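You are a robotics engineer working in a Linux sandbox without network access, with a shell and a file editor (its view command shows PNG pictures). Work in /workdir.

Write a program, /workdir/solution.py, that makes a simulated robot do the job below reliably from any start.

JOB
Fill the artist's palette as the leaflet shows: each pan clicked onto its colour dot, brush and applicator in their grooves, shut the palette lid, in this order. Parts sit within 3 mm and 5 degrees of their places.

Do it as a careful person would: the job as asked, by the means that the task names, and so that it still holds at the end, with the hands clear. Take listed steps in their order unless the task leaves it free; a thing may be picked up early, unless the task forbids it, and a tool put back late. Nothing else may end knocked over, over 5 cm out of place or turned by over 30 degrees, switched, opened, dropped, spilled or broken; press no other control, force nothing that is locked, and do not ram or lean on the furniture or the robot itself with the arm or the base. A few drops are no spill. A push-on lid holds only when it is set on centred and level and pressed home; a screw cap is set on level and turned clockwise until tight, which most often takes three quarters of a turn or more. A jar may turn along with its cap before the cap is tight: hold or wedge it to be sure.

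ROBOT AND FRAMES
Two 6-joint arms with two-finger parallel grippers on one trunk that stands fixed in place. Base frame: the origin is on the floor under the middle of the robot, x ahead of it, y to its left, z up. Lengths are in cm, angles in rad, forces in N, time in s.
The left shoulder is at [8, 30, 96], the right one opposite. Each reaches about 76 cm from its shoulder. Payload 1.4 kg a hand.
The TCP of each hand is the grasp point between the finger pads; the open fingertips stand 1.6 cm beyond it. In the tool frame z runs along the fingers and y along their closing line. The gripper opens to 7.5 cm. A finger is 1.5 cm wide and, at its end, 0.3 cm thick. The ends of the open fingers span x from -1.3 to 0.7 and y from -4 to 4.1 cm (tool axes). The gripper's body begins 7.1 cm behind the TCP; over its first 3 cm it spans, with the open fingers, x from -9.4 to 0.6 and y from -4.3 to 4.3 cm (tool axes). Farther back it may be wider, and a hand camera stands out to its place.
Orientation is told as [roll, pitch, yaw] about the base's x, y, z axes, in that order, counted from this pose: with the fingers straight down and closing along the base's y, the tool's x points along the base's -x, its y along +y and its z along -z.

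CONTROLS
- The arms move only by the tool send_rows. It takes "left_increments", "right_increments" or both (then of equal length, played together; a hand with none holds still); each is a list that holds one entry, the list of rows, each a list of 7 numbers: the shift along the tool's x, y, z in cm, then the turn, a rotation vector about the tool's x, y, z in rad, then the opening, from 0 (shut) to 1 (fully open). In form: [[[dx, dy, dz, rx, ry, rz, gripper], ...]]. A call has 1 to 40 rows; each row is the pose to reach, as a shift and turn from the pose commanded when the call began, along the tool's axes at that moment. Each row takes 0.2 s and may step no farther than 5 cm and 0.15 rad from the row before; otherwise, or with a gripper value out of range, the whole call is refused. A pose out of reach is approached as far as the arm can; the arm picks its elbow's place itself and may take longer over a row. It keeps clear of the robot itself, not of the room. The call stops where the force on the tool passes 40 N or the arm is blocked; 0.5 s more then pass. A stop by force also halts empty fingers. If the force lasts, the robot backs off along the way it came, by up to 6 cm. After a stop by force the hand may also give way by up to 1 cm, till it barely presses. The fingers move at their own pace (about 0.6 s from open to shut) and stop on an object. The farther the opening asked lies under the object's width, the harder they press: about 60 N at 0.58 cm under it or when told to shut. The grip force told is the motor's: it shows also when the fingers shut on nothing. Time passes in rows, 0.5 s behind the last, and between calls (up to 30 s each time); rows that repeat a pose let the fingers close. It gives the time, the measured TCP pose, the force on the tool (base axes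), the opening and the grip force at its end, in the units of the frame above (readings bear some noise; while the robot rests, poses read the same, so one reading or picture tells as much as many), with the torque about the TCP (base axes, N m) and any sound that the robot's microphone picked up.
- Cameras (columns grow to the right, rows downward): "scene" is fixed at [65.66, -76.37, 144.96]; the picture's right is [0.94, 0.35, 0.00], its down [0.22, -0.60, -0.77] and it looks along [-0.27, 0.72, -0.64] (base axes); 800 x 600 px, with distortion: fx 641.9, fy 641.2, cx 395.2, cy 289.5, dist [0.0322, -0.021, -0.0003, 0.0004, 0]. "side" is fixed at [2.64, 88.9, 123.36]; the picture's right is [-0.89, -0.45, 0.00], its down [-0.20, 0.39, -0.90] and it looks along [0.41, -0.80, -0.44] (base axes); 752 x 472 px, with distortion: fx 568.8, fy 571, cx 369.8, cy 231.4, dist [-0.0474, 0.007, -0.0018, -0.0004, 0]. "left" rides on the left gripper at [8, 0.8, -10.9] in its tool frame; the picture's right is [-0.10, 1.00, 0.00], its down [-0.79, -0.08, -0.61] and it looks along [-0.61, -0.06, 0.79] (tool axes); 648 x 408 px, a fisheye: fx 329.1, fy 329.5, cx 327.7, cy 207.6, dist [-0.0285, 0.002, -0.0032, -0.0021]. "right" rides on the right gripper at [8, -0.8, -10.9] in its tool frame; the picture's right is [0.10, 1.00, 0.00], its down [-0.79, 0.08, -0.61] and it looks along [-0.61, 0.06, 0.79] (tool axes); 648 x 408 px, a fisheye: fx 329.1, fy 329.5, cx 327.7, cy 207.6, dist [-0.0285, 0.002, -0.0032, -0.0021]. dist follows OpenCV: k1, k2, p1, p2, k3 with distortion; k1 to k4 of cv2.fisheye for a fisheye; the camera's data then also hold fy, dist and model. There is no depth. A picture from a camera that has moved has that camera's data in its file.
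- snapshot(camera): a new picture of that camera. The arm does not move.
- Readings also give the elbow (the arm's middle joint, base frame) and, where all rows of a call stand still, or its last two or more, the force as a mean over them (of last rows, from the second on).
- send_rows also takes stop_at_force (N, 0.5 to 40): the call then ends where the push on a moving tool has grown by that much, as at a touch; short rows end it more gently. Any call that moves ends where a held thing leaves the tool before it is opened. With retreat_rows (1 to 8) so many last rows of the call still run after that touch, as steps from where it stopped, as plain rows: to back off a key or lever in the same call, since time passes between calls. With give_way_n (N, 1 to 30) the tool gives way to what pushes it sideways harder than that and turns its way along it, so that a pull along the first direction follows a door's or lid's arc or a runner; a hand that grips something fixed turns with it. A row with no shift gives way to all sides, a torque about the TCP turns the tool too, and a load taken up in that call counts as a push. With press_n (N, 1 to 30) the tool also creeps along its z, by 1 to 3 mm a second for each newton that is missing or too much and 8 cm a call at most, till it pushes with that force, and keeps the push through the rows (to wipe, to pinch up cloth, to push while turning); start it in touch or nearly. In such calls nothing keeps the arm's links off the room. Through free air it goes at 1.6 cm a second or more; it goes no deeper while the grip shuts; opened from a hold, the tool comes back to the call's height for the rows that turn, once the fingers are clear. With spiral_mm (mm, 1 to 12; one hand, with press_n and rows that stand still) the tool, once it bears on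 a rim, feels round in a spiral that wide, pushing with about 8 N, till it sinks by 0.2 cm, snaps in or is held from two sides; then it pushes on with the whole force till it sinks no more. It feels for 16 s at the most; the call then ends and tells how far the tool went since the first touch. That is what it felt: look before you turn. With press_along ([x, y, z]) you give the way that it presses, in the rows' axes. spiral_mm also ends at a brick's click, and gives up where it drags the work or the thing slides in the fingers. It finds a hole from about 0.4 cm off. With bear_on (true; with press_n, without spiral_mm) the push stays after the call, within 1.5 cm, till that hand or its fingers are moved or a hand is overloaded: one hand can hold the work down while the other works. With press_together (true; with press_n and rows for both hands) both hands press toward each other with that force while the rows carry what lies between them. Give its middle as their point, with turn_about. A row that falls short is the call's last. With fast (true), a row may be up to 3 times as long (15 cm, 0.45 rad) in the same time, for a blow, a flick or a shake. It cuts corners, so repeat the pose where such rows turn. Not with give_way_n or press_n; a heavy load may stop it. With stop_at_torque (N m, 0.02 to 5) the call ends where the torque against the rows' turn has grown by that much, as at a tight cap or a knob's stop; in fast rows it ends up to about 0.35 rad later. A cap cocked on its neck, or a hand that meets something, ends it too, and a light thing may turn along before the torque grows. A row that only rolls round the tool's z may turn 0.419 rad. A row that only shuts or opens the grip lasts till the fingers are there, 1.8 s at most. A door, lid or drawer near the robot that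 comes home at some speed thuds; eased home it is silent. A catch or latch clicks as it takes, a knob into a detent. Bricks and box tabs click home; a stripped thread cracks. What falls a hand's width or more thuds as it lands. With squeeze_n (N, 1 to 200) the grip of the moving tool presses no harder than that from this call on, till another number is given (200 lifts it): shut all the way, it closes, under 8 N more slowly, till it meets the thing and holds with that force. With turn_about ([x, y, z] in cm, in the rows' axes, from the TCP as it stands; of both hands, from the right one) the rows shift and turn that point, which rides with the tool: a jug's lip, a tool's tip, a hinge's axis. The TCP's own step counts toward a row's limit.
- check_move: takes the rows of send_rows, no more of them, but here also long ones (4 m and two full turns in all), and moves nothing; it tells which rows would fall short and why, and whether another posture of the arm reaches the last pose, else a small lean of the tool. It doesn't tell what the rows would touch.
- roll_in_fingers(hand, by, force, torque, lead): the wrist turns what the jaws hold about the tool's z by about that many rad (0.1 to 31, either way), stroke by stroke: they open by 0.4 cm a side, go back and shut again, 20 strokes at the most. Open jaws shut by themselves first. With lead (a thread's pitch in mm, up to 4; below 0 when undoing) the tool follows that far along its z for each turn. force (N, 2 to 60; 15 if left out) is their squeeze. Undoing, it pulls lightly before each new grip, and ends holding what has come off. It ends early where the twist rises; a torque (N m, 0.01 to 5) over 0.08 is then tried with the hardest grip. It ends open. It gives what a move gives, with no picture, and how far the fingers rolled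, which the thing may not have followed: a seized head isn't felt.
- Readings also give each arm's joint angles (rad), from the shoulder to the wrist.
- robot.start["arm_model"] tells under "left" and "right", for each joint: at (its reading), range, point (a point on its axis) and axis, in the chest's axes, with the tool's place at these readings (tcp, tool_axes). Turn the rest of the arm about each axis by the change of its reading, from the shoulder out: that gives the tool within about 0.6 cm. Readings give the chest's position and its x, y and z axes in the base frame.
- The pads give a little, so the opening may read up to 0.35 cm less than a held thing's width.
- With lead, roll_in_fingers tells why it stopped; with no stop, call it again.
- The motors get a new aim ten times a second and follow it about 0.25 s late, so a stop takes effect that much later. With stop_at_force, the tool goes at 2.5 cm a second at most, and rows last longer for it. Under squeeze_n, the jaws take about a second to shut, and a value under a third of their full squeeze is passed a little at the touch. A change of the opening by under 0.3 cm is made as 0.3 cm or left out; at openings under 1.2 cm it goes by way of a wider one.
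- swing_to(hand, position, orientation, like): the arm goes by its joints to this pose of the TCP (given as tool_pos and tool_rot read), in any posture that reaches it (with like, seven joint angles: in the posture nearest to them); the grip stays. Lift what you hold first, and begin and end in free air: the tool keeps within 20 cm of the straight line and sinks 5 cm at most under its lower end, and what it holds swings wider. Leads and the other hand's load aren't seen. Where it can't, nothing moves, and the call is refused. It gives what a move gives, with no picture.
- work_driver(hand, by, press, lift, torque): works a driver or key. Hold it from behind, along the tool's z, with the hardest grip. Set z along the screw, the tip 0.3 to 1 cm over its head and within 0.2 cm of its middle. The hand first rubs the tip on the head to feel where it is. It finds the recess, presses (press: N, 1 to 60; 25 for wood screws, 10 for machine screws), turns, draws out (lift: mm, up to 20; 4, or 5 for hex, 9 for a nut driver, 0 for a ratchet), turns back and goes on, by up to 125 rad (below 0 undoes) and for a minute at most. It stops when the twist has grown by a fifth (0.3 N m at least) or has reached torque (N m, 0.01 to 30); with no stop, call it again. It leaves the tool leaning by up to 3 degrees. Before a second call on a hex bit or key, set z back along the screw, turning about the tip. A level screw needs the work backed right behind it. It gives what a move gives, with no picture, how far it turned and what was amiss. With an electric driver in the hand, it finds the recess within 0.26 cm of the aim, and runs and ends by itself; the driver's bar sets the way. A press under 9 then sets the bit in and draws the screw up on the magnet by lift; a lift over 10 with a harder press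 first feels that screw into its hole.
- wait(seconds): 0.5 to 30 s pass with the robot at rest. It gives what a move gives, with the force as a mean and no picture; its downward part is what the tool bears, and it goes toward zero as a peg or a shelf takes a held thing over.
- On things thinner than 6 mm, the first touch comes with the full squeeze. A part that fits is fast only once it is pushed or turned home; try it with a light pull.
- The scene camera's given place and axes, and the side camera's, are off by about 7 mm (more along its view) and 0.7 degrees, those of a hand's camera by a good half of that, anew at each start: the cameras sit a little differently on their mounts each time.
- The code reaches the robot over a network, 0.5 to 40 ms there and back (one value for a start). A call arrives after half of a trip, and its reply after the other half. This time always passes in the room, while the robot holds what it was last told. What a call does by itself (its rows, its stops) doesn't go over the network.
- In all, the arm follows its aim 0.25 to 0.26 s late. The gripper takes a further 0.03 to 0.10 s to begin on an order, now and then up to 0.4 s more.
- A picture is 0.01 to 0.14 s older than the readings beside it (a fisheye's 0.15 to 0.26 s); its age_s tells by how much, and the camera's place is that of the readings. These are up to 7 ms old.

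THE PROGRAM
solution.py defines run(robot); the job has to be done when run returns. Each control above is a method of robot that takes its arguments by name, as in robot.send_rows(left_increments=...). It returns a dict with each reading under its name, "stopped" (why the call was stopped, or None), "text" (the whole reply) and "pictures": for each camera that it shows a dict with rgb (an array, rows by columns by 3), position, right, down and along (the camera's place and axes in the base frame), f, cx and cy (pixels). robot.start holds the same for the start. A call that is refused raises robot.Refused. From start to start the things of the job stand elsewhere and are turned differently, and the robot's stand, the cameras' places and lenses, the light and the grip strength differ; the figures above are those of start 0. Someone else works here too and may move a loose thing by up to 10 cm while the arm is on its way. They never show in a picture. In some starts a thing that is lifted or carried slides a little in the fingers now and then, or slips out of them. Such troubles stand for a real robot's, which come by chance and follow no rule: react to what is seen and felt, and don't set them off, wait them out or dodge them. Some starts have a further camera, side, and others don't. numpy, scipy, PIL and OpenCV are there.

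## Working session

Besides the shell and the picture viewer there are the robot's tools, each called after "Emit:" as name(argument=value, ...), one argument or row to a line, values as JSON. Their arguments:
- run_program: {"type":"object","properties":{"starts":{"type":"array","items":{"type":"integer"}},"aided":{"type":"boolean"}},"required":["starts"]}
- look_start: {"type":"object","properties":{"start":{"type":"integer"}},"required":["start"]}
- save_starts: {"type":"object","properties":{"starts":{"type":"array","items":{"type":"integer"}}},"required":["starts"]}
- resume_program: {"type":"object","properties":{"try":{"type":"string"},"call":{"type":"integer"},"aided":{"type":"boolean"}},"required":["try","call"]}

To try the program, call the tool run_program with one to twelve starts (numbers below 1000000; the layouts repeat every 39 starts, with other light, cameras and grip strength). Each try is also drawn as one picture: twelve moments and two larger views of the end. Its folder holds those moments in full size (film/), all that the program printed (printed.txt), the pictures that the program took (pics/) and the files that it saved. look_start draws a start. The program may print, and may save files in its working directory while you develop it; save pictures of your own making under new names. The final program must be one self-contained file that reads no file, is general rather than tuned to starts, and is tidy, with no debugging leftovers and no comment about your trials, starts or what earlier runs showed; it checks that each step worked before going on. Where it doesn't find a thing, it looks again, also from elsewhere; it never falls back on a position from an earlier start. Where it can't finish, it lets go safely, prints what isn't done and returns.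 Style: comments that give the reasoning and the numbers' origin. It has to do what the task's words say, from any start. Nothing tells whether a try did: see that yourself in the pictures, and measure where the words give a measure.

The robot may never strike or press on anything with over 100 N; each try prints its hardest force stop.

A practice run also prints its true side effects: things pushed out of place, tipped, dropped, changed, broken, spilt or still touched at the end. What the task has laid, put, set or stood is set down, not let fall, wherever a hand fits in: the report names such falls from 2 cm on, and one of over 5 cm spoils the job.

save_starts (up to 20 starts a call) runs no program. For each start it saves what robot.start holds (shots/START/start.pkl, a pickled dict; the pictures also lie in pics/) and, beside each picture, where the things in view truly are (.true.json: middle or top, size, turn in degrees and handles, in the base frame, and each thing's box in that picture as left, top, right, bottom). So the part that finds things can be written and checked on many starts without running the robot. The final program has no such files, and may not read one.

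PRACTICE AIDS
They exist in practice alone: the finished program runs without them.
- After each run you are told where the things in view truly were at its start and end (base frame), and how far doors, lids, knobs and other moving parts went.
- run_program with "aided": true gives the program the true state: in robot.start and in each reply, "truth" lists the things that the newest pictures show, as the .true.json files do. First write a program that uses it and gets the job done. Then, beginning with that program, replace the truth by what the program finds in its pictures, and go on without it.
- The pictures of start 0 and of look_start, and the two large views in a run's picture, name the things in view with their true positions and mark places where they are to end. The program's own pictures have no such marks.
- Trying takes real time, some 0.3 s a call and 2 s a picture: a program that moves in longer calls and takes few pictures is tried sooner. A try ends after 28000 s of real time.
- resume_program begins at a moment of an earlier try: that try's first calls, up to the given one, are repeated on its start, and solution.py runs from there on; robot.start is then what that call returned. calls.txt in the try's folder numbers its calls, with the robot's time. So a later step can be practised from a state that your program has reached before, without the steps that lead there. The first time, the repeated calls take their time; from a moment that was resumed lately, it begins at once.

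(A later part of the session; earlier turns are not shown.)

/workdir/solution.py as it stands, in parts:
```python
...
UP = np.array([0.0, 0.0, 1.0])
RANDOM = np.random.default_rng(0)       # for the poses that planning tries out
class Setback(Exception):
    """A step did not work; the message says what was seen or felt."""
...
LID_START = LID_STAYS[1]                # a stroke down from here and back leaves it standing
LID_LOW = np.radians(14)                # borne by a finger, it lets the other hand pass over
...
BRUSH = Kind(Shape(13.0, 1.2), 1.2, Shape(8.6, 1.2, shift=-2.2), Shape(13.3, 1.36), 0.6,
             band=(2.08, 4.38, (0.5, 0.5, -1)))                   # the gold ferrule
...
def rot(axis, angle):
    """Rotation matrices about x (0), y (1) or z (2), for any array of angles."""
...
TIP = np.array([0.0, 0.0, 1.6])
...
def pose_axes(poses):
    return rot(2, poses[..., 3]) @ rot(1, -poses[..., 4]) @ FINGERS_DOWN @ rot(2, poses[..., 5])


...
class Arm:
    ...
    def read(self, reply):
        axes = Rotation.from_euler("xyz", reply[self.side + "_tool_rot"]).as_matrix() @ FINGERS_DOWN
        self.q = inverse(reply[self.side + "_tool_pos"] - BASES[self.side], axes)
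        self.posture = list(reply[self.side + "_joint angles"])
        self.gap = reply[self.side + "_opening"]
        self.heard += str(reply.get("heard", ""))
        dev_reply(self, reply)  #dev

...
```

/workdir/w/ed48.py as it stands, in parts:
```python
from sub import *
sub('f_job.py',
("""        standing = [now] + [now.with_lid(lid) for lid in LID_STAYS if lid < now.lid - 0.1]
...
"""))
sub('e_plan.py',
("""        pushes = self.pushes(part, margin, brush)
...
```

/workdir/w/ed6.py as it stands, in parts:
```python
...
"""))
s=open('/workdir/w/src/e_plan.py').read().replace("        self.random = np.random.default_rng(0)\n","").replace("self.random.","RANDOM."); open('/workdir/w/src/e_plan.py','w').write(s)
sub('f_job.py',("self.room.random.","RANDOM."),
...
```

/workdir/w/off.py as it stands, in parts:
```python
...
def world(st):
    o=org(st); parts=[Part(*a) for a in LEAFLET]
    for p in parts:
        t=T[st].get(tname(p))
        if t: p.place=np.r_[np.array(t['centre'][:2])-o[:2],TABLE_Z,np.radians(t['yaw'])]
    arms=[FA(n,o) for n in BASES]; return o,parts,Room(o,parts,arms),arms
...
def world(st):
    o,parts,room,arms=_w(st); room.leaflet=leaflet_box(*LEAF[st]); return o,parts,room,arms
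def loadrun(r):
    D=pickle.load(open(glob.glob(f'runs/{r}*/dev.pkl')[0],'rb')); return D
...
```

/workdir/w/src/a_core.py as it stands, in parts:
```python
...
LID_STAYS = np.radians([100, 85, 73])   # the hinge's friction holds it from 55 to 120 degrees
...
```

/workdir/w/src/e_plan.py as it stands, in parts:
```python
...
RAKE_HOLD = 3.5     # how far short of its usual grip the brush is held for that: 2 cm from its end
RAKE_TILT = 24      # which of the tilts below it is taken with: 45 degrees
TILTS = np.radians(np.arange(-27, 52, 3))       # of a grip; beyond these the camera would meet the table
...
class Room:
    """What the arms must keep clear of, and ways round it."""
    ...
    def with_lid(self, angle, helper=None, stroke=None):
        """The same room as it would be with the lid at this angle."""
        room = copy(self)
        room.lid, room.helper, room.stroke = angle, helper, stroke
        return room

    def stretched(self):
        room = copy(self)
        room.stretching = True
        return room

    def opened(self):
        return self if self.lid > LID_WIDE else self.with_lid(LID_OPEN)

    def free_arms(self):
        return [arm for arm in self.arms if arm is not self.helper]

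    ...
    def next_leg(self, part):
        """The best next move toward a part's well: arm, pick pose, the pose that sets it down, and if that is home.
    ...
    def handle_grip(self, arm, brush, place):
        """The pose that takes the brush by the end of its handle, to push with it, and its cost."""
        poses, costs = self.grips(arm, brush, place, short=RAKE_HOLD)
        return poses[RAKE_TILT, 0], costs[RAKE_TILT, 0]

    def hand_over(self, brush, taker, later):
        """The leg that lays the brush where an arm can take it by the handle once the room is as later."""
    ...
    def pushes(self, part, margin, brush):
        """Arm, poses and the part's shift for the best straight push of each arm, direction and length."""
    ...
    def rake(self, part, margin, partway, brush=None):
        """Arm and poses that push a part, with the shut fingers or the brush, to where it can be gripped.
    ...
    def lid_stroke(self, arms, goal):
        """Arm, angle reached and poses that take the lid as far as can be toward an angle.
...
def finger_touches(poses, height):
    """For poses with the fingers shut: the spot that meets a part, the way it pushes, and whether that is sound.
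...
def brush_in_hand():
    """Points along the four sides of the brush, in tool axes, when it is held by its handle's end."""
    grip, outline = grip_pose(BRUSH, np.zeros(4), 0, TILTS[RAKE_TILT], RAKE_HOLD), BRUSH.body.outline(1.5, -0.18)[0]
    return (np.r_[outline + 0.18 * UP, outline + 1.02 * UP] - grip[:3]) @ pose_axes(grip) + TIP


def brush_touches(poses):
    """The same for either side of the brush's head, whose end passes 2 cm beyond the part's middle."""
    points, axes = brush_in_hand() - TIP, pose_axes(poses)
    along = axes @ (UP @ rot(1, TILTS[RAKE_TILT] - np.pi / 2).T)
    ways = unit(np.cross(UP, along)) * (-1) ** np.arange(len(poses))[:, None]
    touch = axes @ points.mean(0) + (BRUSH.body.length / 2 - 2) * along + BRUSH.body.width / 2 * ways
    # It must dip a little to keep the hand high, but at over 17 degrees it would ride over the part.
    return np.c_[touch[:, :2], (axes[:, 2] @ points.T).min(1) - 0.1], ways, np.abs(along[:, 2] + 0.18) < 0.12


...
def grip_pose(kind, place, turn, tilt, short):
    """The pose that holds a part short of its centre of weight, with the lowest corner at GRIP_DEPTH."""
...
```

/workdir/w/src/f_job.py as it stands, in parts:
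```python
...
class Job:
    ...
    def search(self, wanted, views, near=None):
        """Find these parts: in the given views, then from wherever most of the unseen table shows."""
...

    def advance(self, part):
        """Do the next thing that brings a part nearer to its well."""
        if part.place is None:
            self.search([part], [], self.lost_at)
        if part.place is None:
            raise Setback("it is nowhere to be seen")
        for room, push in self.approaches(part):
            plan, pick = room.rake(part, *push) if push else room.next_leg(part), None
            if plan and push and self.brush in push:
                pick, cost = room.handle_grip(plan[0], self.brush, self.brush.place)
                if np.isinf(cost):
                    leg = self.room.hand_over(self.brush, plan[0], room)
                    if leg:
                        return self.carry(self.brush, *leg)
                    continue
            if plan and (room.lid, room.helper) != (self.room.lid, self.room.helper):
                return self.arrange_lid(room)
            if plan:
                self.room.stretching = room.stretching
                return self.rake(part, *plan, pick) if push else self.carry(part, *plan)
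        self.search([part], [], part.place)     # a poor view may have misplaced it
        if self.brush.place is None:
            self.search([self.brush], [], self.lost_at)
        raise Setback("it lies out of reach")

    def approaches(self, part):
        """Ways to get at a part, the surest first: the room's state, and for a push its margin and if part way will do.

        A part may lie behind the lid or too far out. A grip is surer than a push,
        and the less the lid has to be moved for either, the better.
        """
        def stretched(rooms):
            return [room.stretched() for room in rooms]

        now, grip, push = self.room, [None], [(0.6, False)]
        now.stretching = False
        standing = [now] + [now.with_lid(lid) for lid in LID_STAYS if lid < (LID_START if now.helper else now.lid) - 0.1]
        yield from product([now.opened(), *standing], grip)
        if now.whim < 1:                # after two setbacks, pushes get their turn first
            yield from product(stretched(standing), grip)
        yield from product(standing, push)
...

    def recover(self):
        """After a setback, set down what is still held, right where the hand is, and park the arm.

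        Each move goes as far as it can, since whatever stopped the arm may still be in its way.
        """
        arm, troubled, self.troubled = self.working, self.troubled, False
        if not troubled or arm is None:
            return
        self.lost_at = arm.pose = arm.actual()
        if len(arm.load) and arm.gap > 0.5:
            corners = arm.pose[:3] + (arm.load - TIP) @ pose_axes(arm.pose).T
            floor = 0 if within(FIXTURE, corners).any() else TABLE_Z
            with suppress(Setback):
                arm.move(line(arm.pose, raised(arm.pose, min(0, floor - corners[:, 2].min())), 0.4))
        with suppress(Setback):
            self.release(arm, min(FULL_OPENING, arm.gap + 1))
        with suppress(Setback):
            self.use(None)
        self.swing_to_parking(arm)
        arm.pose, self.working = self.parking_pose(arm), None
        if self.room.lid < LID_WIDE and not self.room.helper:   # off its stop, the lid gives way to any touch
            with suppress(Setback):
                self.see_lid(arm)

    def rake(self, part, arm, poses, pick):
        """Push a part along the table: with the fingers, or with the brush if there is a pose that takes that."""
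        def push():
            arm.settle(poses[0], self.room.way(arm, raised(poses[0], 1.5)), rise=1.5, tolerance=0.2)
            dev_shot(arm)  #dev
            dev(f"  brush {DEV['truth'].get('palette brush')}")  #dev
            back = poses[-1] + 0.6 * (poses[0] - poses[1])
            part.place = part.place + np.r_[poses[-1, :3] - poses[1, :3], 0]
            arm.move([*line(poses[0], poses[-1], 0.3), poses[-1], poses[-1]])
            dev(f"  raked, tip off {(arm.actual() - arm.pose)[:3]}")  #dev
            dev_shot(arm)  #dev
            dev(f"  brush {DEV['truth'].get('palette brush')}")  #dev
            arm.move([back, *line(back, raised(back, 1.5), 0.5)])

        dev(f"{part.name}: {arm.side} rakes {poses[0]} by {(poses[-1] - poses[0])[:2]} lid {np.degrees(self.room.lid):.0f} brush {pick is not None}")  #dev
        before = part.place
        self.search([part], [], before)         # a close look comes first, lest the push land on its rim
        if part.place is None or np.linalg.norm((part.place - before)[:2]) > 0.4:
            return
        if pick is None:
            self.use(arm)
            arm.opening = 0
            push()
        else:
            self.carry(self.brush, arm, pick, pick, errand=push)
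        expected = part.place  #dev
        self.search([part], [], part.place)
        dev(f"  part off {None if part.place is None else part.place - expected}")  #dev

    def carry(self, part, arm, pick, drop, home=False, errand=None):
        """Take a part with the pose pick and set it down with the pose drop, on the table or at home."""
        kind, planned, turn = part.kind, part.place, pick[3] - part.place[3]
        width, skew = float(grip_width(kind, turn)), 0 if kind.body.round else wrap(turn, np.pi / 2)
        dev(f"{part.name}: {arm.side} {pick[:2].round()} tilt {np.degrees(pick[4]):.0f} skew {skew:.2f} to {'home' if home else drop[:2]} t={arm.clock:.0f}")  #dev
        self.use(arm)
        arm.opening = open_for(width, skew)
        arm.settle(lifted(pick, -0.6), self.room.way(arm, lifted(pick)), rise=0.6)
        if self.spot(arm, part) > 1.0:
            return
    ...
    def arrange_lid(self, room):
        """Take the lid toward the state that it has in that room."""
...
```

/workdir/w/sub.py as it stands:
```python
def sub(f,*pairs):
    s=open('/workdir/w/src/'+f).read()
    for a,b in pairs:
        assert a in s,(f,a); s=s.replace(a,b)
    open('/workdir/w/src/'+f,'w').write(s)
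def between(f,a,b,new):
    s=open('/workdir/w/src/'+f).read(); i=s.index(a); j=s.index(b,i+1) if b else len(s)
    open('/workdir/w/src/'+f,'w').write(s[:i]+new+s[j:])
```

```bash
cd /workdir; grep -v '^~\|^  cal\|^palette score\|^origin\|^   resid' runs/048_start380/dev.txt | cut -c1-200 | head -50; for s in 338 377 416; do echo == $s; grep -v '^~\|^  cal\|^model\|^   resid\|^palette score\|^origin\|^search\|^parts off: $\|clasp\|^  brush' runs/048_start$s/dev.txt | cut -c1-130 | grep -v '^lid\|^leaflet\|^HARD'; done
```

```text
model left off [-0.98  0.64  0.29  1.31 -2.94  0.5 ] base [ 0.53 -0.37 -0.09] lean [-0.08 -1.18] mount [ 0.48  0.5  -0.7 ] [-0.35 -0.14 -0.16] sag [ 0.04 -0.02  0.53  1.06]
model right off [-0.35  0.49  0.51 -3.36 -1.33 -2.61] base [-1.07 -0.09  0.29] lean [-0.06 -1.31] mount [0.41 0.03 0.02] [ 0.06 -0.48  0.  ] sag [0.04 0.07 0.53 1.29]
leaflet [ 0.67 15.5  -1.85]
search: missing [] unseen 232
parts off: 
HARD ['pink blusher', 'orange blusher']
search: missing [('pink blusher', False)] unseen 67
search: missing [] unseen 36
parts off: 
SETBACK pink blusher: it lies out of reach 
search: missing [('pink blusher', False)] unseen 68
search: missing [] unseen 36
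parts off: 
SETBACK pink blusher: it lies out of reach 
search: missing [('pink blusher', False)] unseen 68
search: missing [] unseen 39
parts off: 
SETBACK pink blusher: it lies out of reach 
search: missing [('pink blusher', False)] unseen 67
search: missing [] unseen 36
parts off: 
SETBACK pink blusher: it lies out of reach 
search: missing [('pink blusher', False)] unseen 67
search: missing [] unseen 33
parts off: 
SETBACK pink blusher: it lies out of reach 
search: missing [('pink blusher', False)] unseen 67
search: missing [] unseen 38
parts off: 
SETBACK pink blusher: it lies out of reach 
orange blusher: right [ 19. -33.] tilt 51 skew -0.30 to [-19.   -19.81] t=440
  spot moved [-9.17 -1.23  0.   -0.2 ] [vs truth [-0.22  0.1   0.05] a0.2 tilt 0]
orange blusher: right [ 11. -34.] tilt 33 skew 0.00 to [-18.82 -19.82] t=453
orange blusher: right [-19. -20.] tilt -18 skew -0.00 to home t=479
END t=536 real=718 done 1 pictures 33
== 338
purple pan: right rakes [ 24.57 -22.81  -0.68   0.45   1.1   -1.17] by [-4.77  1.5 ] lid 14 brush False
  raked, tip off [ 0.34 -0.16  0.12]
  part off [-0.21  0.16  0.   -0.  ]
purple pan: right [ 17. -21.] tilt 48 skew 0.00 to [-18.9  -29.83] t=306
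purple pan: left [-19. -30.] tilt -12 skew 0.00 to home t=369
brush: left [-10.  36.] tilt -9 skew 0.00 to [-10.16  35.  ] t=482
yellow pan: left rakes [11.54 -9.64  1.8  -0.79  0.73 -0.85] by [-1.89 -8.8 ] lid 14 brush True
brush: left [-13.  35.] tilt 45 skew 0.00 to [-13.29  35.  ] t=689
  spot: brush not there False
  part off [0.   0.04 0.   0.  ]
yellow pan: left rakes [ 11.26 -10.27   1.45  -0.68   0.74  -0.78] by [-1.33 -8.9 ] lid 14 brush True
brush: left [-13.  35.] tilt 45 skew -0.00 to [-13.07  35.06] t=728
  spot: brush not there True
  raked, tip off [ 0.24  0.2  -0.1 ]
  part off [ 0.13  0.29  0.   -0.  ]
yellow pan: right [ 18. -22.] tilt 51 skew 0.00 to [-18.95  10.18] t=822
yellow pan: left [-19.  10.] tilt 0 skew 0.00 to home t=889
END t=935 real=737 done 2 pictures 65
== 377
parts off: brush [vs truth [ 0.07  0.77 -0.  ] a-0.8 tilt 0]
purple pan: right rakes [ 24.49 -22.48  -0.66   0.62   1.13  -1.11] by [-3.88  0.96] lid 14 brush False
parts off: brush [vs truth [ 0.07  0.77 -0.  ] a-0.8 tilt 0]
  raked, tip off [ 0.48 -0.03  0.08]
parts off: brush [vs truth [ 0.07  0.77 -0.  ] a-0.8 tilt 0]
  part off [-0.74 -0.09  0.   -0.  ]
purple pan: right [ 17. -22.] tilt 48 skew 0.00 to [-18.9   -9.83] t=329
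purple pan: left [-19. -10.] tilt -3 skew 0.00 to home t=409
brush: left [-10.  37.] tilt -9 skew 0.00 to [-10.16  35.  ] t=501
  spot moved [-0.19 -0.64  0.04  0.01] [vs truth [-0.12  0.14  0.04] a-0.0 tilt 0]
yellow pan: left rakes [11.63 -9.63  1.68 -0.84  0.76 -0.89] by [-2.16 -8.74] lid 14 brush True
brush: left [-13.  35.] tilt 45 skew -0.00 to [-13.29  35.  ] t=627
  spot: brush not there False
  part off [-0.1   0.04  0.   -0.  ]
yellow pan: left rakes [11.85 -9.2   2.46 -1.04  0.85 -1.23] by [-2.4  -8.67] lid 14 brush True
brush: left [-13.  35.] tilt 45 skew 0.00 to [-13.31  35.14] t=676
  spot: brush not there True
  raked, tip off [0.11 0.28 0.01]
  part off [-0.7  1.2  0.  -0. ]
yellow pan: right [ 16. -21.] tilt 51 skew 0.00 to [-18.91   5.16] t=785
yellow pan: left [-19.   5.] tilt 3 skew 0.00 to home t=875
END t=932 real=731 done 2 pictures 67
== 416
purple pan: right rakes [ 24.58 -22.65  -0.67   0.53   1.07  -1.13] by [-3.87  1.01] lid 14 brush False
  raked, tip off [ 0.28 -0.05  0.69]
  part off [ 0.92 -0.42 -0.    0.  ]
purple pan: right [ 19. -22.] tilt 51 skew 0.00 to [-18.95  -9.82] t=306
purple pan: left [-19. -10.] tilt -3 skew 0.00 to home t=396
brush: left [-10.  36.] tilt -9 skew 0.00 to [-10.16  35.  ] t=451
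yellow pan: left rakes [12.05 -8.96  1.83 -0.97  0.82 -1.04] by [-2.6  -8.62] lid 14 brush True
brush: left [-13.  35.] tilt 45 skew 0.00 to [-13.29  35.  ] t=572
  spot: brush not there False
  part off [ 0.16 -0.1   0.   -0.  ]
yellow pan: left rakes [12.   -9.21  2.03 -1.    0.84 -1.12] by [-2.55 -8.63] lid 14 brush True
brush: left [-13.  35.] tilt 45 skew -0.00 to [-13.22  34.96] t=614
  spot: brush not there True
  raked, tip off [ 0.2   0.2  -0.15]
  part off [-0.52  0.59  0.    0.  ]
yellow pan: right [ 16. -21.] tilt 45 skew 0.00 to [-18.89  10.18] t=707
yellow pan: left [-19.  10.] tilt 0 skew 0.00 to home t=697
  spot moved [0.32 0.42 0.03 0.  ] [vs truth [ 0.07 -0.03  0.08] tilt 0]
END t=855 real=700 done 2 pictures 62
```

```bash
cd /workdir/w; cat > q65.py <<'E'
from off import *
D=loadrun('048_start380'); S=D['state']
o,parts,room,arms=world(29)
L=D['log'][22]
for a in arms:
    s=S['arms'][a.side]; a.model.base=s['base']; a.model.x=s['x']
for p,(pl,done) in zip(parts,L['parts']): p.place,p.done=pl,done
room.leaflet=S['leaflet']
part,brush=parts[12],parts[-2]
print(part.place,brush.place,parts[13].place)
for clear in (0,1):
    if clear:
        for p in parts[:12]: p.place=p.home; p.done=True
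    for R in (room,room.with_lid(LID_STAYS[0]),room.with_lid(LID_STAYS[-1]),room.with_lid(LID_STAYS[-1]).stretched()):
        ps=R.pushes(part,0.4,brush); plan=R.rake(part,0.4,False,brush); pw=R.rake(part,0.4,True,brush)
        print(clear,np.degrees(R.lid).round(),len(ps),plan and (plan[0].side,(plan[1][-1]-plan[1][1])[:2].round()),pw and (pw[1][-1]-pw[1][1])[:2].round(), pw and (lambda l:l and (l[0].side,l[2].round(1)))(room.hand_over(brush,pw[0],R)), pw and R.handle_grip(pw[0],brush,brush.place)[1])
E
python q65.py
```

```text
[ 20.837 -25.957  -1.4     0.359] [ 3.688 19.671 -1.4    5.072] [ 20.044 -32.871  -1.4     0.715]
0 130.0 79 ('right', array([-8., -0.])) [-8.  2.] None inf
0 100.0 75 ('right', array([-8.,  1.])) [-8. -0.] None inf
0 73.0 73 ('right', array([-8.,  2.])) [-8.  2.] None inf
0 73.0 74 ('right', array([-8.,  2.])) [-8.  1.] None inf
1 130.0 76 ('right', array([-8., -0.])) [-8. -0.] ('left', array([-19. ,  14.1,  -0.7,   1.6,   0.1,   0. ])) inf
1 100.0 72 ('right', array([-8., -0.])) [-8.  2.] ('left', array([-19. ,  14.1,  -0.7,   1.6,   0.1,   0. ])) inf
1 73.0 77 ('right', array([-8.,  2.])) [-8.  2.] ('left', array([-19. ,  14.1,  -0.7,   1.6,   0.1,   0. ])) inf
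1 73.0 73 ('right', array([-8., -0.])) [-8. -0.] ('left', array([-19. ,  14.1,  -0.7,   1.6,   0.1,   0. ])) inf
```

```bash
cd /workdir/w; python - <<'E'
from sub import *
between('f_job.py',"    def advance(self, part):","    def recover(self):",'''    def advance(self, part):
        """Do the next thing that brings a part nearer to its well."""
        if part.place is None:
            self.search([part], [], self.lost_at)
        if part.place is None:
            raise Setback("it is nowhere to be seen")
        for room, push in self.approaches(part):
            plan, handle = room.rake(part, *push) if push else room.next_leg(part), None
            if plan and push and self.brush in push:
                handle, cost = room.handle_grip(plan[0], self.brush, self.brush.place)
                if np.isinf(cost):
                    leg = self.room.hand_over(self.brush, plan[0], room)
                    if leg:
                        return self.carry(self.brush, *leg)
                    continue
            if plan and (room.lid, room.helper) != (self.room.lid, self.room.helper):
                return self.arrange_lid(room)
            if plan:
                self.room.stretching = room.stretching
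                return self.rake(part, *plan, handle) if push else self.carry(part, *plan)
        self.search([part], [], part.place)     # a poor view may have misplaced it
        if self.brush.place is None:
            self.search([self.brush], [], self.lost_at)
        raise Setback("it lies out of reach")

    def approaches(self, part):
        """Ways to get at a part, the surest first: the room's state, and for a push the arguments of Room.rake.

        A part may lie behind the lid or too far out. A grip is surer than a push, a finger
        handier than the brush, and the less the lid has to be moved for any of them, the better.
        """
        def stretched(rooms):
            return [room.stretched() for room in rooms]

        now, grip, push = self.room, [None], [(0.6, False)]
        now.stretching = False
        upright = LID_START if now.helper else now.lid
        standing = [now] + [now.with_lid(lid) for lid in LID_STAYS if lid < upright - 0.1]
        yield from product([now.opened(), *standing], grip)
        if now.whim < 1:                # after two setbacks, pushes get their turn first
            yield from product(stretched(standing), grip)
        yield from product(standing, push)
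        strokes = {arm: now.with_lid(LID_START).lid_stroke([arm], LID_LOW) for arm in now.free_arms()}
        borne = [now.with_lid(stroke[1], arm, stroke[2]) for arm, stroke in strokes.items() if stroke]
        yield from product(borne, grip)
        yield from product(borne, push)
        for way in (grip, push):
            yield from product(stretched(borne + standing), way)
        brush_free = part is not self.brush and self.brush.place is not None and not self.brush.done
        yield from product(standing + borne, [(0.4, False, self.brush)] * brush_free)
        for way in ([(0.4, True)], [(0.4, True, self.brush)] * brush_free, [(0.1, True)]):
            yield from product(stretched(borne + standing), way)

''')
sub('f_job.py',
('''    def rake(self, part, arm, poses, pick):
        """Push a part along the table: with the fingers, or with the brush if there is a pose that takes that."""''',
'''    def rake(self, part, arm, poses, handle):
        """Push a part along the table: with the fingers, or, given the pose that takes its handle, with the brush."""'''),
("brush {pick is not None}","brush {handle is not None}"),
("        if pick is None:\n","        if handle is None:\n"),
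("self.carry(self.brush, arm, pick, pick, errand=push)","self.carry(self.brush, arm, handle, handle, errand=push)"),
('''"""Take a part with the pose pick and set it down with the pose drop, on the table or at home."""''',
 '''"""Take a part with the pose pick, run any errand with it, and set it down with the pose drop."""'''),
)
sub('e_plan.py',
('''        """Points along the four sides''' if 0 else '''    grip, outline = grip_pose(BRUSH, np.zeros(4), 0, TILTS[RAKE_TILT], RAKE_HOLD), BRUSH.body.outline(1.5, -0.18)[0]
    return (np.r_[outline + 0.18 * UP, outline + 1.02 * UP] - grip[:3]) @ pose_axes(grip) + TIP
''','''    grip, radius = grip_pose(BRUSH, np.zeros(4), 0, TILTS[RAKE_TILT], RAKE_HOLD), BRUSH.height / 2
    half = radius / np.sqrt(2)          # of the square inside its round cross section
    outline = BRUSH.body.outline(1.5, half - radius)[0] + radius * UP
    return (np.r_[outline - half * UP, outline + half * UP] - grip[:3]) @ pose_axes(grip) + TIP
'''),
("    # It must dip a little to keep the hand high, but at over 17 degrees it would ride over the part.\n",
 "    # It dips by 3 degrees at least, which keeps the hand high, and by 17 at most, lest it ride over the part.\n"),
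)
E
cd ..; python w/build.py final; awk 'length>120' solution.py; sed -n '/    def pushes/,/def lid_stroke/p' solution.py; sed -n '/^def finger_touches/,/^def open_for/p' solution.py; python -m pyflakes solution.py 2>&1 | head
```

```text
2227 lines
    def pushes(self, part, margin, brush):
        """Arm, poses and the part's shift for the best straight push of each arm, direction and length."""
        angles = RANDOM.uniform([-2.1, 0, -2.4], [2.1, 1.25, 2.4], (90000, 3))
        hand = np.pad(angles, ((0, 0), (3, 0)))
        touch, ways, sound = brush_touches(hand) if brush else finger_touches(hand, part.kind.height)
        behind = np.max(-ways @ (put(part.kind.body.outline()[0], part.place) - part.place[:3]).T, 1) + RAKE_GAP
        hand[:, :3] = part.place[:3] - behind[:, None] * ways - touch
        starts, ways, lengths = hand[sound], ways[sound], np.arange(10.0 if brush else 7.0)[:, None]
        without_brush, opening = copy(self), BRUSH.body.width if brush else 0
        without_brush.parts = [other for other in self.parts if other is not brush]
        pushes = {}
        for arm in self.free_arms():
            holder = copy(arm)
            holder.load = brush_in_hand() if brush else arm.load
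            fit = np.flatnonzero(without_brush.clearance(holder, starts, opening) > 0)[:600]
            poses = starts[fit, None] + lengths * np.pad(ways[fit], ((0, 0), (0, 3)))[:, None]
            shifts = np.maximum(lengths - RAKE_GAP, 0) * ways[fit, None]
            low, high = (without_brush.clearance(holder, raised(poses, z), opening, part) for z in (0, 1.2))
            room = np.minimum.accumulate(np.where((low > 0) & self.slides_free(part, part.place[:3] + shifts),
                                                  high, -9), 1)
            worth = room.clip(0, 1) - poses[..., 4]
            for i, length in sorted(np.argwhere(room[:, 3:] > margin) + [0, 3], key=lambda at: worth[tuple(at)]):
                direction = round(np.arctan2(ways[fit[i], 1], ways[fit[i], 0]) / 0.3)
                pushes[arm, direction, length] = arm, self.facing(arm, poses[i, :length + 1]), shifts[i, length]
        return list(pushes.values())

    def rake(self, part, margin, partway, brush=None):
        """Arm and poses that push a part, with the shut fingers or the brush, to where it can be gripped.

        The fingers may come at any slant, which reaches farther and lower than a grip does; the brush adds 9 cm.
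        With partway, a push that only brings it nearer to an arm or to the palette's side will do.
        """
        def remoteness(shift):
            place, bases = (part.place[:3] + shift)[:2], np.array([arm.model.stand()[0][:2] for arm in self.arms])
            too_far = np.maximum(np.linalg.norm(place - bases, axis=1), GRIP_REACH)
            return np.min(np.linalg.norm(place - BESIDE_LID, axis=1) + 3 * too_far)

        # A part soon rolls off a finger, so the shortest push is best. With the brush it is the most
        # useful one, even if the lid has to be moved afterwards.
        pushes = self.pushes(part, margin, brush)
        pushes.sort(key=lambda push: remoteness(push[2]) if brush else len(push[1]))
        for (arm, poses, shift), room in product(pushes, [self] + [self.with_lid(LID_STAYS[-1])] * bool(brush)):
            # It must be within reach also if it stays 1 cm behind.
            if all(room.picks(part, part.place + np.r_[shift - behind * unit(shift), 0]) for behind in (1, 0)):
                return arm, poses
        push = min(pushes, key=lambda push: remoteness(push[2]), default=None)
        return push[:2] if partway and push and remoteness(push[2]) < remoteness(0) - 1.2 else None

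    def lid_stroke(self, arms, goal):
def finger_touches(poses, height):
    """For poses with the fingers shut: the spot that meets a part, the way it pushes, and whether that is sound.

    The spot is given from the fingertips and at the table's level. It lies on one of three flats, the two
    sides and the straight edge, each between two of the fingers' four long edges.
    """
    edges = finger_pieces(0)[[[0], [0], [4], [4]], [[1, 5], [2, 6], [2, 6], [1, 5]]] - TIP
    flats, axes = np.arange(len(poses)) % 3, pose_axes(poses)
    normals = np.einsum("nij,nj->ni", axes, np.array([[0, 1, 0], [0, -1, 0], [1, 0, 0]])[flats])
    # The lowest corner passes 3 mm over the table; the flat meets the part just under its top.
    table = (axes[:, 2] @ edges[:, 0].T).min(1) - 0.3
    tips, backs = np.einsum("nij,nekj->knei", axes, edges[np.array([[0, 1], [2, 3], [3, 0]])[flats]])
    rise = table[:, None, None] + height - 0.2 - tips[..., 2:]
    touch = np.mean(tips + np.clip(rise / (backs - tips)[..., 2:], 0, 1) * (backs - tips), 1)
    # A flat that faces up would get under the part, and one within 30 degrees of the table would ride over it.
    return np.c_[touch[:, :2], table], unit(normals * [1, 1, 0]), (normals[:, 2] < 0.3) & (normals[:, 2] > -0.87)


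def brush_in_hand():
    """Points along the four sides of the brush, in tool axes, when it is held by its handle's end."""
    grip, radius = grip_pose(BRUSH, np.zeros(4), 0, TILTS[RAKE_TILT], RAKE_HOLD), BRUSH.height / 2
    half = radius / np.sqrt(2)          # of the square inside its round cross section
    outline = BRUSH.body.outline(1.5, half - radius)[0] + radius * UP
    return (np.r_[outline - half * UP, outline + half * UP] - grip[:3]) @ pose_axes(grip) + TIP


def brush_touches(poses):
    """The same for either side of the brush's head, whose end passes 2 cm beyond the part's middle."""
    points, axes = brush_in_hand() - TIP, pose_axes(poses)
    along = axes @ (UP @ rot(1, TILTS[RAKE_TILT] - np.pi / 2).T)
    ways = unit(np.cross(UP, along)) * (-1) ** np.arange(len(poses))[:, None]
    touch = axes @ points.mean(0) + (BRUSH.body.length / 2 - 2) * along + BRUSH.body.width / 2 * ways
    # It dips by 3 degrees at least, which keeps the hand high, and by 17 at most, lest it ride over the part.
    return np.c_[touch[:, :2], (axes[:, 2] @ points.T).min(1) - 0.1], ways, np.abs(along[:, 2] + 0.18) < 0.12


def open_for(width, skew):
python3.13: No module named pyflakes
```

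```bash
cd /workdir/w; export OMP_NUM_THREADS=1 OPENBLAS_NUM_THREADS=1; timeout 570 python p21.py "[(s,-1.0,None,False,2) for s in range(39)]" | cut -c1-220 | grep 'rake\|BRUSH\|FAIL\|LOOP\| x\|^38'
```

```text
6 b-1.0 22s bro:r45 pin:r9 pur:r36 LID14r [black pan [11. -3.] l rake [1. 2.] ] bla:l36 LID85 LID130 gre:l30 pin:r12
10 b-1.0 33s pur:r51 LID73 [green pan [17. -5.] r rake [ 1. -3.] ] gre:r45 LID130
11 b-1.0 29s bro:r45 pin:r24 red:l39 tea:r15 LID14r [blue pan [16. -6.] l rake [-3.  0.] ] blu:l45 LID85 LID130 pin:r45 bro:r18 app:l-21
18 b-1.0 38s LID100 bei:r39 LID130 pin:r0 LID14l LID85 [orange blusher [ 28. -26.] r rake [-3.  2.] ] ora:r48 LID130 bro:r30
20 b-1.0 15s ora:l-12 LID85 [purple pan [ 22. -29.] r rake [-3.  1.] ] LID130 pur:r48 yel:r36 bru:l21
23 b-1.0 42s bei:r42 bro:r6 tea:r36 LID85 LID73 [orange blusher [ 22. -22.] l rake [2. 1.] ] ora:l48 LID130
24 b-1.0 19s bei:r0 LID85 pin:r30 LID130 LID100 [purple pan [ 26. -24.] r rake [-1. -2.] ] pur:r48 LID130
26 b-1.0 76s bei:r6 pin:r42 bru:l-6 [purple pan [ 21. -23.] r BRUSH [-8. -0.] [ 47.  66. -78.]] LID73 pur:r48 LID130 bru:l30 LID14l [yellow pan [ 19. -14.] r BRUSH [-3. -7.] [21. 52. 73.]] yel:r51 LID85 LID130 tea:r39 pi
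27 b-1.0 18s bei:r9 pin:r3 LID14r [purple pan [ 20. -16.] l rake [-3.  1.] ] pur:l39 LID85 LID130 pin:r12 ora:r27 app:l6
28 b-1.0 24s bei:r12 pin:r9 pur:r9 LID85 yel:r51 LID130 pin:r-6 [orange blusher [ 18. -35.] r rake [ 0. -2.] ] ora:r51
29 b-1.0 51s bei:r0 pur:r0 yel:r0 bru:l-9 [pink blusher [ 21. -26.] r BRUSH [-8.  2.] [ 31.  55. -71.]] LID73 pin:r42 LID130 ora:r51 app:l18
36 b-1.0 26s bei:r42 pin:r0 LID73 [purple pan [ 13. -21.] r rake [ 0. -2.] ] pur:r45 LID130 yel:r3 pin:r-3 ora:r6 bro:r24 bru:l39 app:l-3
38 b-1.0 5s bei:r-9 pin:r21 bru:l12
```

```bash
cd /workdir/w; python - <<'E'
from sub import *
s=open('src/e_plan.py').read()
i=s.index("def brush_in_hand():"); j=s.index("def brush_touches(")
blk=s[i:j]; s=s[:i]+s[j:]
s=s.replace("def finger_touches(",blk+"def finger_touches(")
s=s.replace("    along = axes @ (UP @ rot(1, TILTS[RAKE_TILT] - np.pi / 2).T)\n","    along = axes @ rot(1, TILTS[RAKE_TILT] - np.pi / 2) @ UP\n")
s=s.replace('''        """Arm, poses and the part's shift for the best straight push of each arm, direction and length."""
        angles = RANDOM.uniform([-2.1, 0, -2.4], [2.1, 1.25, 2.4], (90000, 3))
        hand = np.pad(angles, ((0, 0), (3, 0)))
''','''        """Arm, poses and the part's shift for the best straight push of each arm, direction and length."""
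        hand = RANDOM.uniform([0, 0, 0, -2.1, 0, -2.4], [0, 0, 0, 2.1, 1.25, 2.4], (90000, 6))
''')
open('src/e_plan.py','w').write(s)
E
cd ..; python w/build.py final; awk 'length>120' solution.py; grep -n -i '#.*\(start \|starts\|trial\|run \|runs \|tried\|earlier\|layout\|debug\|test\)' solution.py; cat w/src/b_vision.py w/src/z_run.py | grep -v '#dev$'
```

```text
2226 lines
917:        # The bend as in tool, solved for its reading; beyond reach that comes out under the flattest.
1431:        # A part soon rolls off a finger, so the shortest push is best. With the brush it is the most
# ---------------------------------------------------------------------- vision

class View:
    """A picture with the place and axes (right, down, along) of its camera."""

    def __init__(self, picture, position, axes, hidden=None):
        self.picture, self.position, self.axes = picture, position, axes
        self.rgb = np.asarray(picture["rgb"], np.float32)
        self.hidden = np.zeros(self.rgb.shape[:2], np.uint8) if hidden is None else hidden

    def moved(self, step):
        """The view after a shift step[:3] and a turn step[3:] of its camera."""
        return View(self.picture, self.position + step[:3], turn_matrix(step[3:]) @ self.axes, self.hidden)

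    def project(self, points):
        """Pixels of points, by OpenCV's two lens models."""
        x, y, z = np.moveaxis((points - self.position) @ self.axes, -1, 0)
        k = self.picture["dist"]
        if self.picture["model"] == "fisheye":
            r = np.hypot(x, y) + 1e-9
            t = np.arctan2(r, z)
            t2 = np.minimum(t * t, 1.5)
            scale = t * (1 + t2 * (k[0] + t2 * (k[1] + t2 * (k[2] + t2 * k[3])))) / r
            a, b = x * scale, y * scale
        else:
            x, y = x / np.maximum(z, 1e-3), y / np.maximum(z, 1e-3)
            r2 = np.minimum(x * x + y * y, 1.0)
            scale = 1 + r2 * (k[0] + r2 * (k[1] + r2 * k[4]))
            a = x * scale + 2 * k[2] * x * y + k[3] * (r2 + 2 * x * x)
            b = y * scale + 2 * k[3] * x * y + k[2] * (r2 + 2 * y * y)
        p = self.picture
        return np.stack([p["f"] * a + p["cx"], p["fy"] * b + p["cy"]], -1)

    def shows(self, pixels):
        """Which pixels lie in the picture, inside a fisheye's circle, and are not hidden."""
        height, width = self.hidden.shape
        u, v = pixels[..., 0], pixels[..., 1]
        good = (u > 4) & (u < width - 5) & (v > 4) & (v < height - 5)
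        if self.picture["model"] == "fisheye":
            good &= np.hypot(u - self.picture["cx"], v - self.picture["cy"]) < 0.94 * self.picture["f"]
        rows, columns = np.clip(v, 0, height - 1).astype(int), np.clip(u, 0, width - 1).astype(int)
        return good & (self.hidden[rows, columns] == 0)

    def colours(self, pixels):
        return sample(self.rgb, pixels)

    def hide(self, corners, margin=4):
        """Mark the convex body with these corners, and a margin in pixels, as hidden."""
        between = (corners[:, None] + corners[None]).reshape(-1, 3) / 2    # a fisheye bends edges
        hull = cv2.convexHull(np.round(self.project(between)).astype(np.int32))
        cv2.fillConvexPoly(self.hidden, hull, 1)
        if margin:
            cv2.polylines(self.hidden, [hull], True, 1, 2 * margin)


def as_told(picture, origin):
    """The view with its camera where the robot says, seen from this origin in the base frame."""
    axes = Rotation.from_matrix(np.stack([picture[k] for k in ("right", "down", "along")], 1)).as_matrix()
    return View(picture, picture["position"] - origin, axes)


def balanced(picture, cast):
    """A picture with its camera's colour cast taken out."""
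    return dict(picture, rgb=(picture["rgb"] / cast).astype(np.float32))


def sample(image, pixels):
    """An image's values at an array of (column, row) positions, interpolated."""
    maps = pixels.reshape(-1, pixels.shape[-2], 2).astype(np.float32)
    values = cv2.remap(image, maps, None, cv2.INTER_LINEAR, borderMode=cv2.BORDER_REPLICATE)
    return values.reshape(pixels.shape[:-1] + image.shape[2:])


def grid(area, z, step):
    """Points over an area at a height: rows run along x, columns along y."""
    x, y = np.meshgrid(np.arange(area[0], area[1], step), np.arange(area[2], area[3], step), indexing="ij")
    return np.stack([x, y, np.full_like(x, z)], -1)


def find_edges(view, points, normals, contrasts, reach):
    """Search across a model's edges, reach pixels either way, for the picture's.

    contrasts are the directions in RGB in which the colour changes outward.
    Gives the edges' normals in the picture, the edge pixels, and which were found.
    """
    pixels = view.project(points)
    along = unit(view.project(points + 0.01 * np.cross(UP, normals)) - pixels)
    across = along[:, ::-1] * [1, -1]
    across *= np.sign(np.sum(across * (view.project(points + 0.01 * normals) - pixels), 1))[:, None]
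    steps = np.arange(-reach - 1.5, reach + 1.6, 0.5)
    lines = pixels[:, None] + steps[:, None] * across[:, None]
    # Four lines side by side take the grain out.
    colours = view.colours(lines[:, None] + np.arange(-1.5, 2)[:, None, None] * along[:, None, None]).mean(1)
    profile = np.einsum("nsc,nc->ns", colours, contrasts)
    rise = profile[:, 4:] - profile[:, :-4]
    steps = steps[2:-2]
    best = 1 + np.argmax(rise[:, 1:-1] * (1 - 0.3 * (steps[1:-1] / reach) ** 2), 1)
    before, peak, after = (rise[np.arange(len(best)), best + i] for i in (-1, 0, 1))
    offset = steps[best] + 0.25 * np.clip((after - before) / np.maximum(2 * peak - before - after, 1e-6), -1, 1)
    edges = pixels + offset[:, None] * across
    # A rise of 4 grey levels is about three times what is left of the grain.
    return across, edges, (peak > 4) & (peak >= np.maximum(before, after)) & view.shows(edges)


def fit_edges(view, predict, edges_of, spread, reaches):
    """Move a model onto the picture's edges, by robust Gauss-Newton steps.

    predict(x) gives the view and the points for parameters x, edges_of(x) the
    normals and contrasts, spread the parameters' prior standard deviations.
    Gives x, the picture's information matrix and gradient, and which edges fit.
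    """
    x = np.zeros(len(spread))
    for reach in reaches:
        now, points = predict(x)
        across, edges, found = find_edges(now, points, *edges_of(x), reach)

        def misses(trial):
            seen_from, moved_points = predict(trial)
            return np.sum(across * (edges - seen_from.project(moved_points)), 1)

        slope = np.stack([(misses(x) - misses(x + 1e-4 * e)) / 1e-4 for e in np.eye(len(x))], 1)
        for scale in (0.8, 0.4, 0.25, 0.25):
            miss = misses(x)
            # Neighbouring edge points err together, so each counts as good to 0.6 px only.
            weight = found / (1 + (miss / (scale * reach)) ** 2) ** 2 / 0.6 ** 2
            information, gradient = slope.T @ (weight[:, None] * slope), slope.T @ (weight * miss)
            step = np.linalg.solve(information + np.diag(spread ** -2.0), gradient - x / spread ** 2)
            x = x + step
    return x, information, gradient - information @ step, found & (np.abs(misses(x)) < 0.9)


BRIGHTER = unit(np.ones(3))
WHITE = np.array([1.41, 1.36, 1.29])    # the palette's colour over the table's


def face_contrast(part):
    """The colour change from a part's face to its metal rim, or to the table.

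    Rims may be lit or shaded, so it is mainly the loss of hue that marks the edge.
    The darker a face, the more its brightness counts too; a black one has nothing else.
    """
    hue = part.colour - unit(WHITE) * (part.colour @ unit(WHITE))
    darkness = max(0, 1 - part.colour.mean())
    return BRIGHTER if np.linalg.norm(hue) < 0.08 else unit(0.3 * darkness * BRIGHTER - unit(hue))


def face_outline(part, place, eye):
    """The edge of a part's coloured face as a camera at eye sees it, in the part's axes."""
    points, normals = part.kind.face.outline(0.25)
    points = points + part.kind.height * UP
    if not part.kind.pan:
        # A stick's sides have its colour too, so its outline is where the sight grazes its rounded edges.
        _, y, z = (eye - place[:3]) @ rot(2, place[3])
        grazed = normals[:, 1:2] * unit(np.array([0, z, -y]))
        flat = part.kind.face.width / 2 - STICK_ROUNDING
        sides = points * [1, 0, 0.5] + STICK_ROUNDING * grazed + flat * np.clip(8 * grazed, -1, 1)
        points = np.where(normals[:, 1:2] != 0, sides, points - 0.1 * UP)
    return points, normals


def palette_edges(view, parts):
    """The palette's edges that this view shows: rims, dots, seated pans and the plate."""
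    sets = []

    def add(points, normals, place, contrast, keep=slice(None)):
        points, normals = put(points, place)[keep], (normals @ rot(2, place[3]).T)[keep]
        sets.append((points, normals, np.tile(contrast, (len(points), 1))))

    def crossing(points, z):
        """Where the lines of sight to these points pass height z."""
        rays = view.position - points
        return points + rays * np.maximum((z - points[:, 2:]) / rays[:, 2:], 0)

    for part in parts:
        if not part.done:
            points, normals = part.kind.well.outline(0.4)
            add(points + WELL_DEPTH * UP, normals, part.home, BRIGHTER)
        if part.kind.pan and part.done:
            points, normals = part.kind.face.outline(0.4)
            add(points + part.kind.height * UP, normals, part.home, face_contrast(part))
        elif part.kind.pan:
            points, normals = Shape(2 * DOT_RADIUS, 2 * DOT_RADIUS, True).outline(0.25)
            points = points + (WELL_DEPTH + DOT_Z) * UP
            in_sight = distance_to(part.kind.well, part.home, crossing(put(points, part.home), 0)) < -0.15
            add(points, normals, part.home, unit(0.9 * WHITE - part.colour), in_sight)
    # The plate's edge is sharp only where the camera looks out over it, not onto its white side.
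    middle = np.array([np.mean(PLATE[:2]), np.mean(PLATE[2:]), 0, 0])
    points, normals = Shape(PLATE[1] - PLATE[0], PLATE[3] - PLATE[2]).outline(0.8)
    outward = np.sum((put(points, middle) - view.position) * normals, 1) > 1
    add(points, normals, middle, -BRIGHTER, outward & (normals[:, 0] < 0.5))

    points, normals, contrasts = (np.concatenate(a) for a in zip(*sets))
    keep = view.shows(view.project(points)) & (unit(view.position - points)[:, 2] > 0.3)
    for part in parts:
        if part.done:
            top = part.kind.height - WELL_DEPTH
            for z in (top / 2, top):
                keep &= (points[:, 2] > 0) | (distance_to(part.kind.body, part.home, crossing(points, z)) > 0.15)
    return points[keep], normals[keep], contrasts[keep]


def fit_palette(view, parts, spread, reaches):
    """Correct a view's camera by the palette's edges.

    Gives the corrected view, the correction that the picture alone asks for with
    its covariance, and the share of the expected edges that were found in place.
    """
    points, normals, contrasts = palette_edges(view, parts)
    if len(points) < 40:
        return view, None, None, 0.0
    x, information, gradient, good = fit_edges(
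        view, lambda x: (view.moved(x), points), lambda x: (normals, contrasts), np.repeat(spread, 3), reaches)
    covariance = np.linalg.inv(information + np.diag(np.repeat([3.0, 0.2], 3) ** -2.0))
    return view.moved(x), x + covariance @ gradient, covariance, good.mean()


def palette_template(parts, step, filled=False):
    points = grid(FIXTURE, 0.0, step / 5)
    image = np.where(within(PLATE, points)[..., None], WHITE, 0.45)
    for part in parts:
        image[distance_to(part.kind.well, part.home, points) < 0] = 0.75 * WHITE
        if part.done or filled:
            image[distance_to(part.kind.face, part.home, points) < 0] = part.colour
        elif part.kind.pan:
            image[np.linalg.norm(points[..., :2] - part.home[:2], axis=-1) < DOT_RADIUS] = part.colour
    return cv2.resize(image.astype(np.float32), None, fx=0.2, fy=0.2, interpolation=cv2.INTER_AREA)


def search_palette(view, parts, reach, heights, yaws):
    """Find the palette by its whole pattern, up to reach from where it is expected.

    Gives the view shifted and turned to match, and the correlation reached.
    """
    step = 0.25
    template = palette_template(parts, step)
    area = np.add(FIXTURE, [-reach, reach, -reach, reach])
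    best, best_score = view, -1.0
    for height in heights:
        for yaw in yaws:
            turned = view.moved(np.r_[rot(2, yaw) @ view.position - view.position + height * UP, yaw * UP])
            pixels = turned.project(grid(area, -0.1, step))
            image = turned.colours(pixels)
            image[~turned.shows(pixels)] = np.median(image)
            scores = cv2.matchTemplate(image, template, cv2.TM_CCOEFF_NORMED)
            if scores.max() > best_score:
                shift = (np.array(np.unravel_index(scores.argmax(), scores.shape)) - 0.4) * step - reach
                best, best_score = turned.moved(np.r_[-shift, 0, 0, 0, 0]), scores.max()
    return best, best_score


def locate_leaflet(views, parts):
    """The x of the leaflet's foot and the y of its right edge, or None.

    Its last panel shows the filled palette at 0.37 of its size, with the pink well
    5.8 cm up the board and 9.4 cm from the edge. Only at the board's true distance
    do all views put that drawing in the same place.
    """
    scale, step, reach = 0.37, 0.5, 36
    template = palette_template(parts, step, filled=True)[4:-4, 5:-5]
    drawing = grid(np.add(FIXTURE, [0, 0, -reach, reach]), 0, step) * scale + [5.8, 6, 0]
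    board = drawing[..., ::-1] @ rot(1, LEAFLET_LEAN).T
    found = []
    for foot in np.arange(11, 19, 0.3):
        pixels = [view.project(board + [foot, 0, TABLE_Z]) for view in views]
        shown = np.array([view.shows(p) for view, p in zip(views, pixels)], np.float32)[..., None]
        images = np.array([view.colours(p) for view, p in zip(views, pixels)])
        images -= [cv2.GaussianBlur(image, (0, 0), 8) for image in images]
        scores = cv2.matchTemplate((images * shown).sum(0) / (shown.sum(0) + 0.5), template, cv2.TM_CCOEFF_NORMED)
        column = np.unravel_index(scores.argmax(), scores.shape)[1]
        found.append((scores.max(), foot, 6 - 9.4 + scale * ((column - 4.6) * step - reach)))
    return max(found)[1:] if max(found)[0] > 0.4 else None


def on_lid(points, angles):
    """Points given from the hinge with the lid shut, for each of these angles."""
    return HINGE + points @ np.swapaxes(rot(1, angles), -1, -2)


def locate_lid(views):
    """The angle that puts the lid's gold clasp where the views show it, or None.

    The clasp is 5 cm long, and the white frame beside it goes on past both its ends.
    """
    angles = np.radians(np.arange(-3, 135, 0.25))
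    clasp = on_lid(CLASP + np.outer([-2, -1.2, -0.4, 0.4, 1.2, 2], [0, 1, 0]), angles)
    frame = on_lid(CLASP + [0.6, 0, 0] + np.outer([-9, -7, -5, -3.2, 3.2, 5, 7, 9], [0, 1, 0]), angles)
    scores = np.zeros(len(angles))
    for view in views:
        gold, white = (tones(view.colours(view.project(points)) / 150) for points in (clasp, frame))
        # Gold has more red than green, and by far the least blue.
        vivid = np.sort(gold[..., 2] - 2 * np.abs(gold[..., 1] - 0.4 * gold[..., 2]), 1)[:, 1]
        plain = np.sort(np.linalg.norm(white[..., 1:], axis=-1), 1)[:, -2]
        scores += view.shows(view.project(clasp)).all(1) * np.clip(vivid - plain, 0, 0.5)
    near = np.abs(angles - angles[scores.argmax()]) < 0.12
    # A line of sight may cross the clasp's arc twice, so the best angle must be well ahead of all others.
    if scores.max() < scores[~near].max() + 0.15:
        return None
    return angles[near & (scores >= 0.6 * scores.max())].mean()


def locate_fingertips(views, opening):
    """Pixels of the two fingertips, from views (in tool axes) with the same opening.

    The fingers are dark in every picture while the background changes, so the
    brighter pictures, pixel by pixel, leave their clean silhouette.
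    """
    silhouette = np.percentile([v.rgb.mean(-1) for v in views], 75, axis=0).astype(np.float32)
    fine = dict(views[0].picture, rgb=np.zeros(np.multiply(silhouette.shape, 4), np.float32))
    fine.update({key: 4 * fine[key] + centre for key, centre in (("f", 0), ("fy", 0), ("cx", 1.5), ("cy", 1.5))})
    drawn = View(fine, views[0].position, views[0].axes)
    for piece in finger_pieces(opening):
        drawn.hide(piece, 0)
    model = cv2.resize(1 - drawn.hidden.astype(np.float32), None, fx=0.25, fy=0.25, interpolation=cv2.INTER_AREA)
    found = []
    for expected in views[0].project(fingertips(opening)):
        u, v = np.round(expected).astype(int)
        reach = 45                      # pixels; the mount's error of some 5 mm makes about 15
        scores = cv2.matchTemplate(silhouette[v - 10 - reach:v + 20 + reach, u - 20 - reach:u + 20 + reach],
                                   model[v - 10:v + 20, u - 20:u + 20], cv2.TM_CCOEFF_NORMED)
        scores = cv2.resize(scores, None, fx=8, fy=8, interpolation=cv2.INTER_CUBIC)
        if scores.max() < 0.8:
            return None
        found.append(expected + (np.array(np.unravel_index(scores.argmax(), scores.shape)[::-1]) - 3.5) / 8 - reach)
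    return np.array(found)


def fingertips(opening):
    return np.array([[TIP_CORNER, -opening / 2, 1.6], [TIP_CORNER, opening / 2, 1.6]])


def run(robot):
    job = Job(robot)
    job.attempt("stopped", job.work)
    for _ in range(3):
        if job.attempt("withdrawing", job.withdraw):
            break
    left = [f"the {part.name} is not in its place" for part in job.parts if not part.done]
    left += ["the lid is not shut"] * (not job.shut)
    print("Not done: " + "; ".join(left) if left else "The palette is filled and shut.")
```

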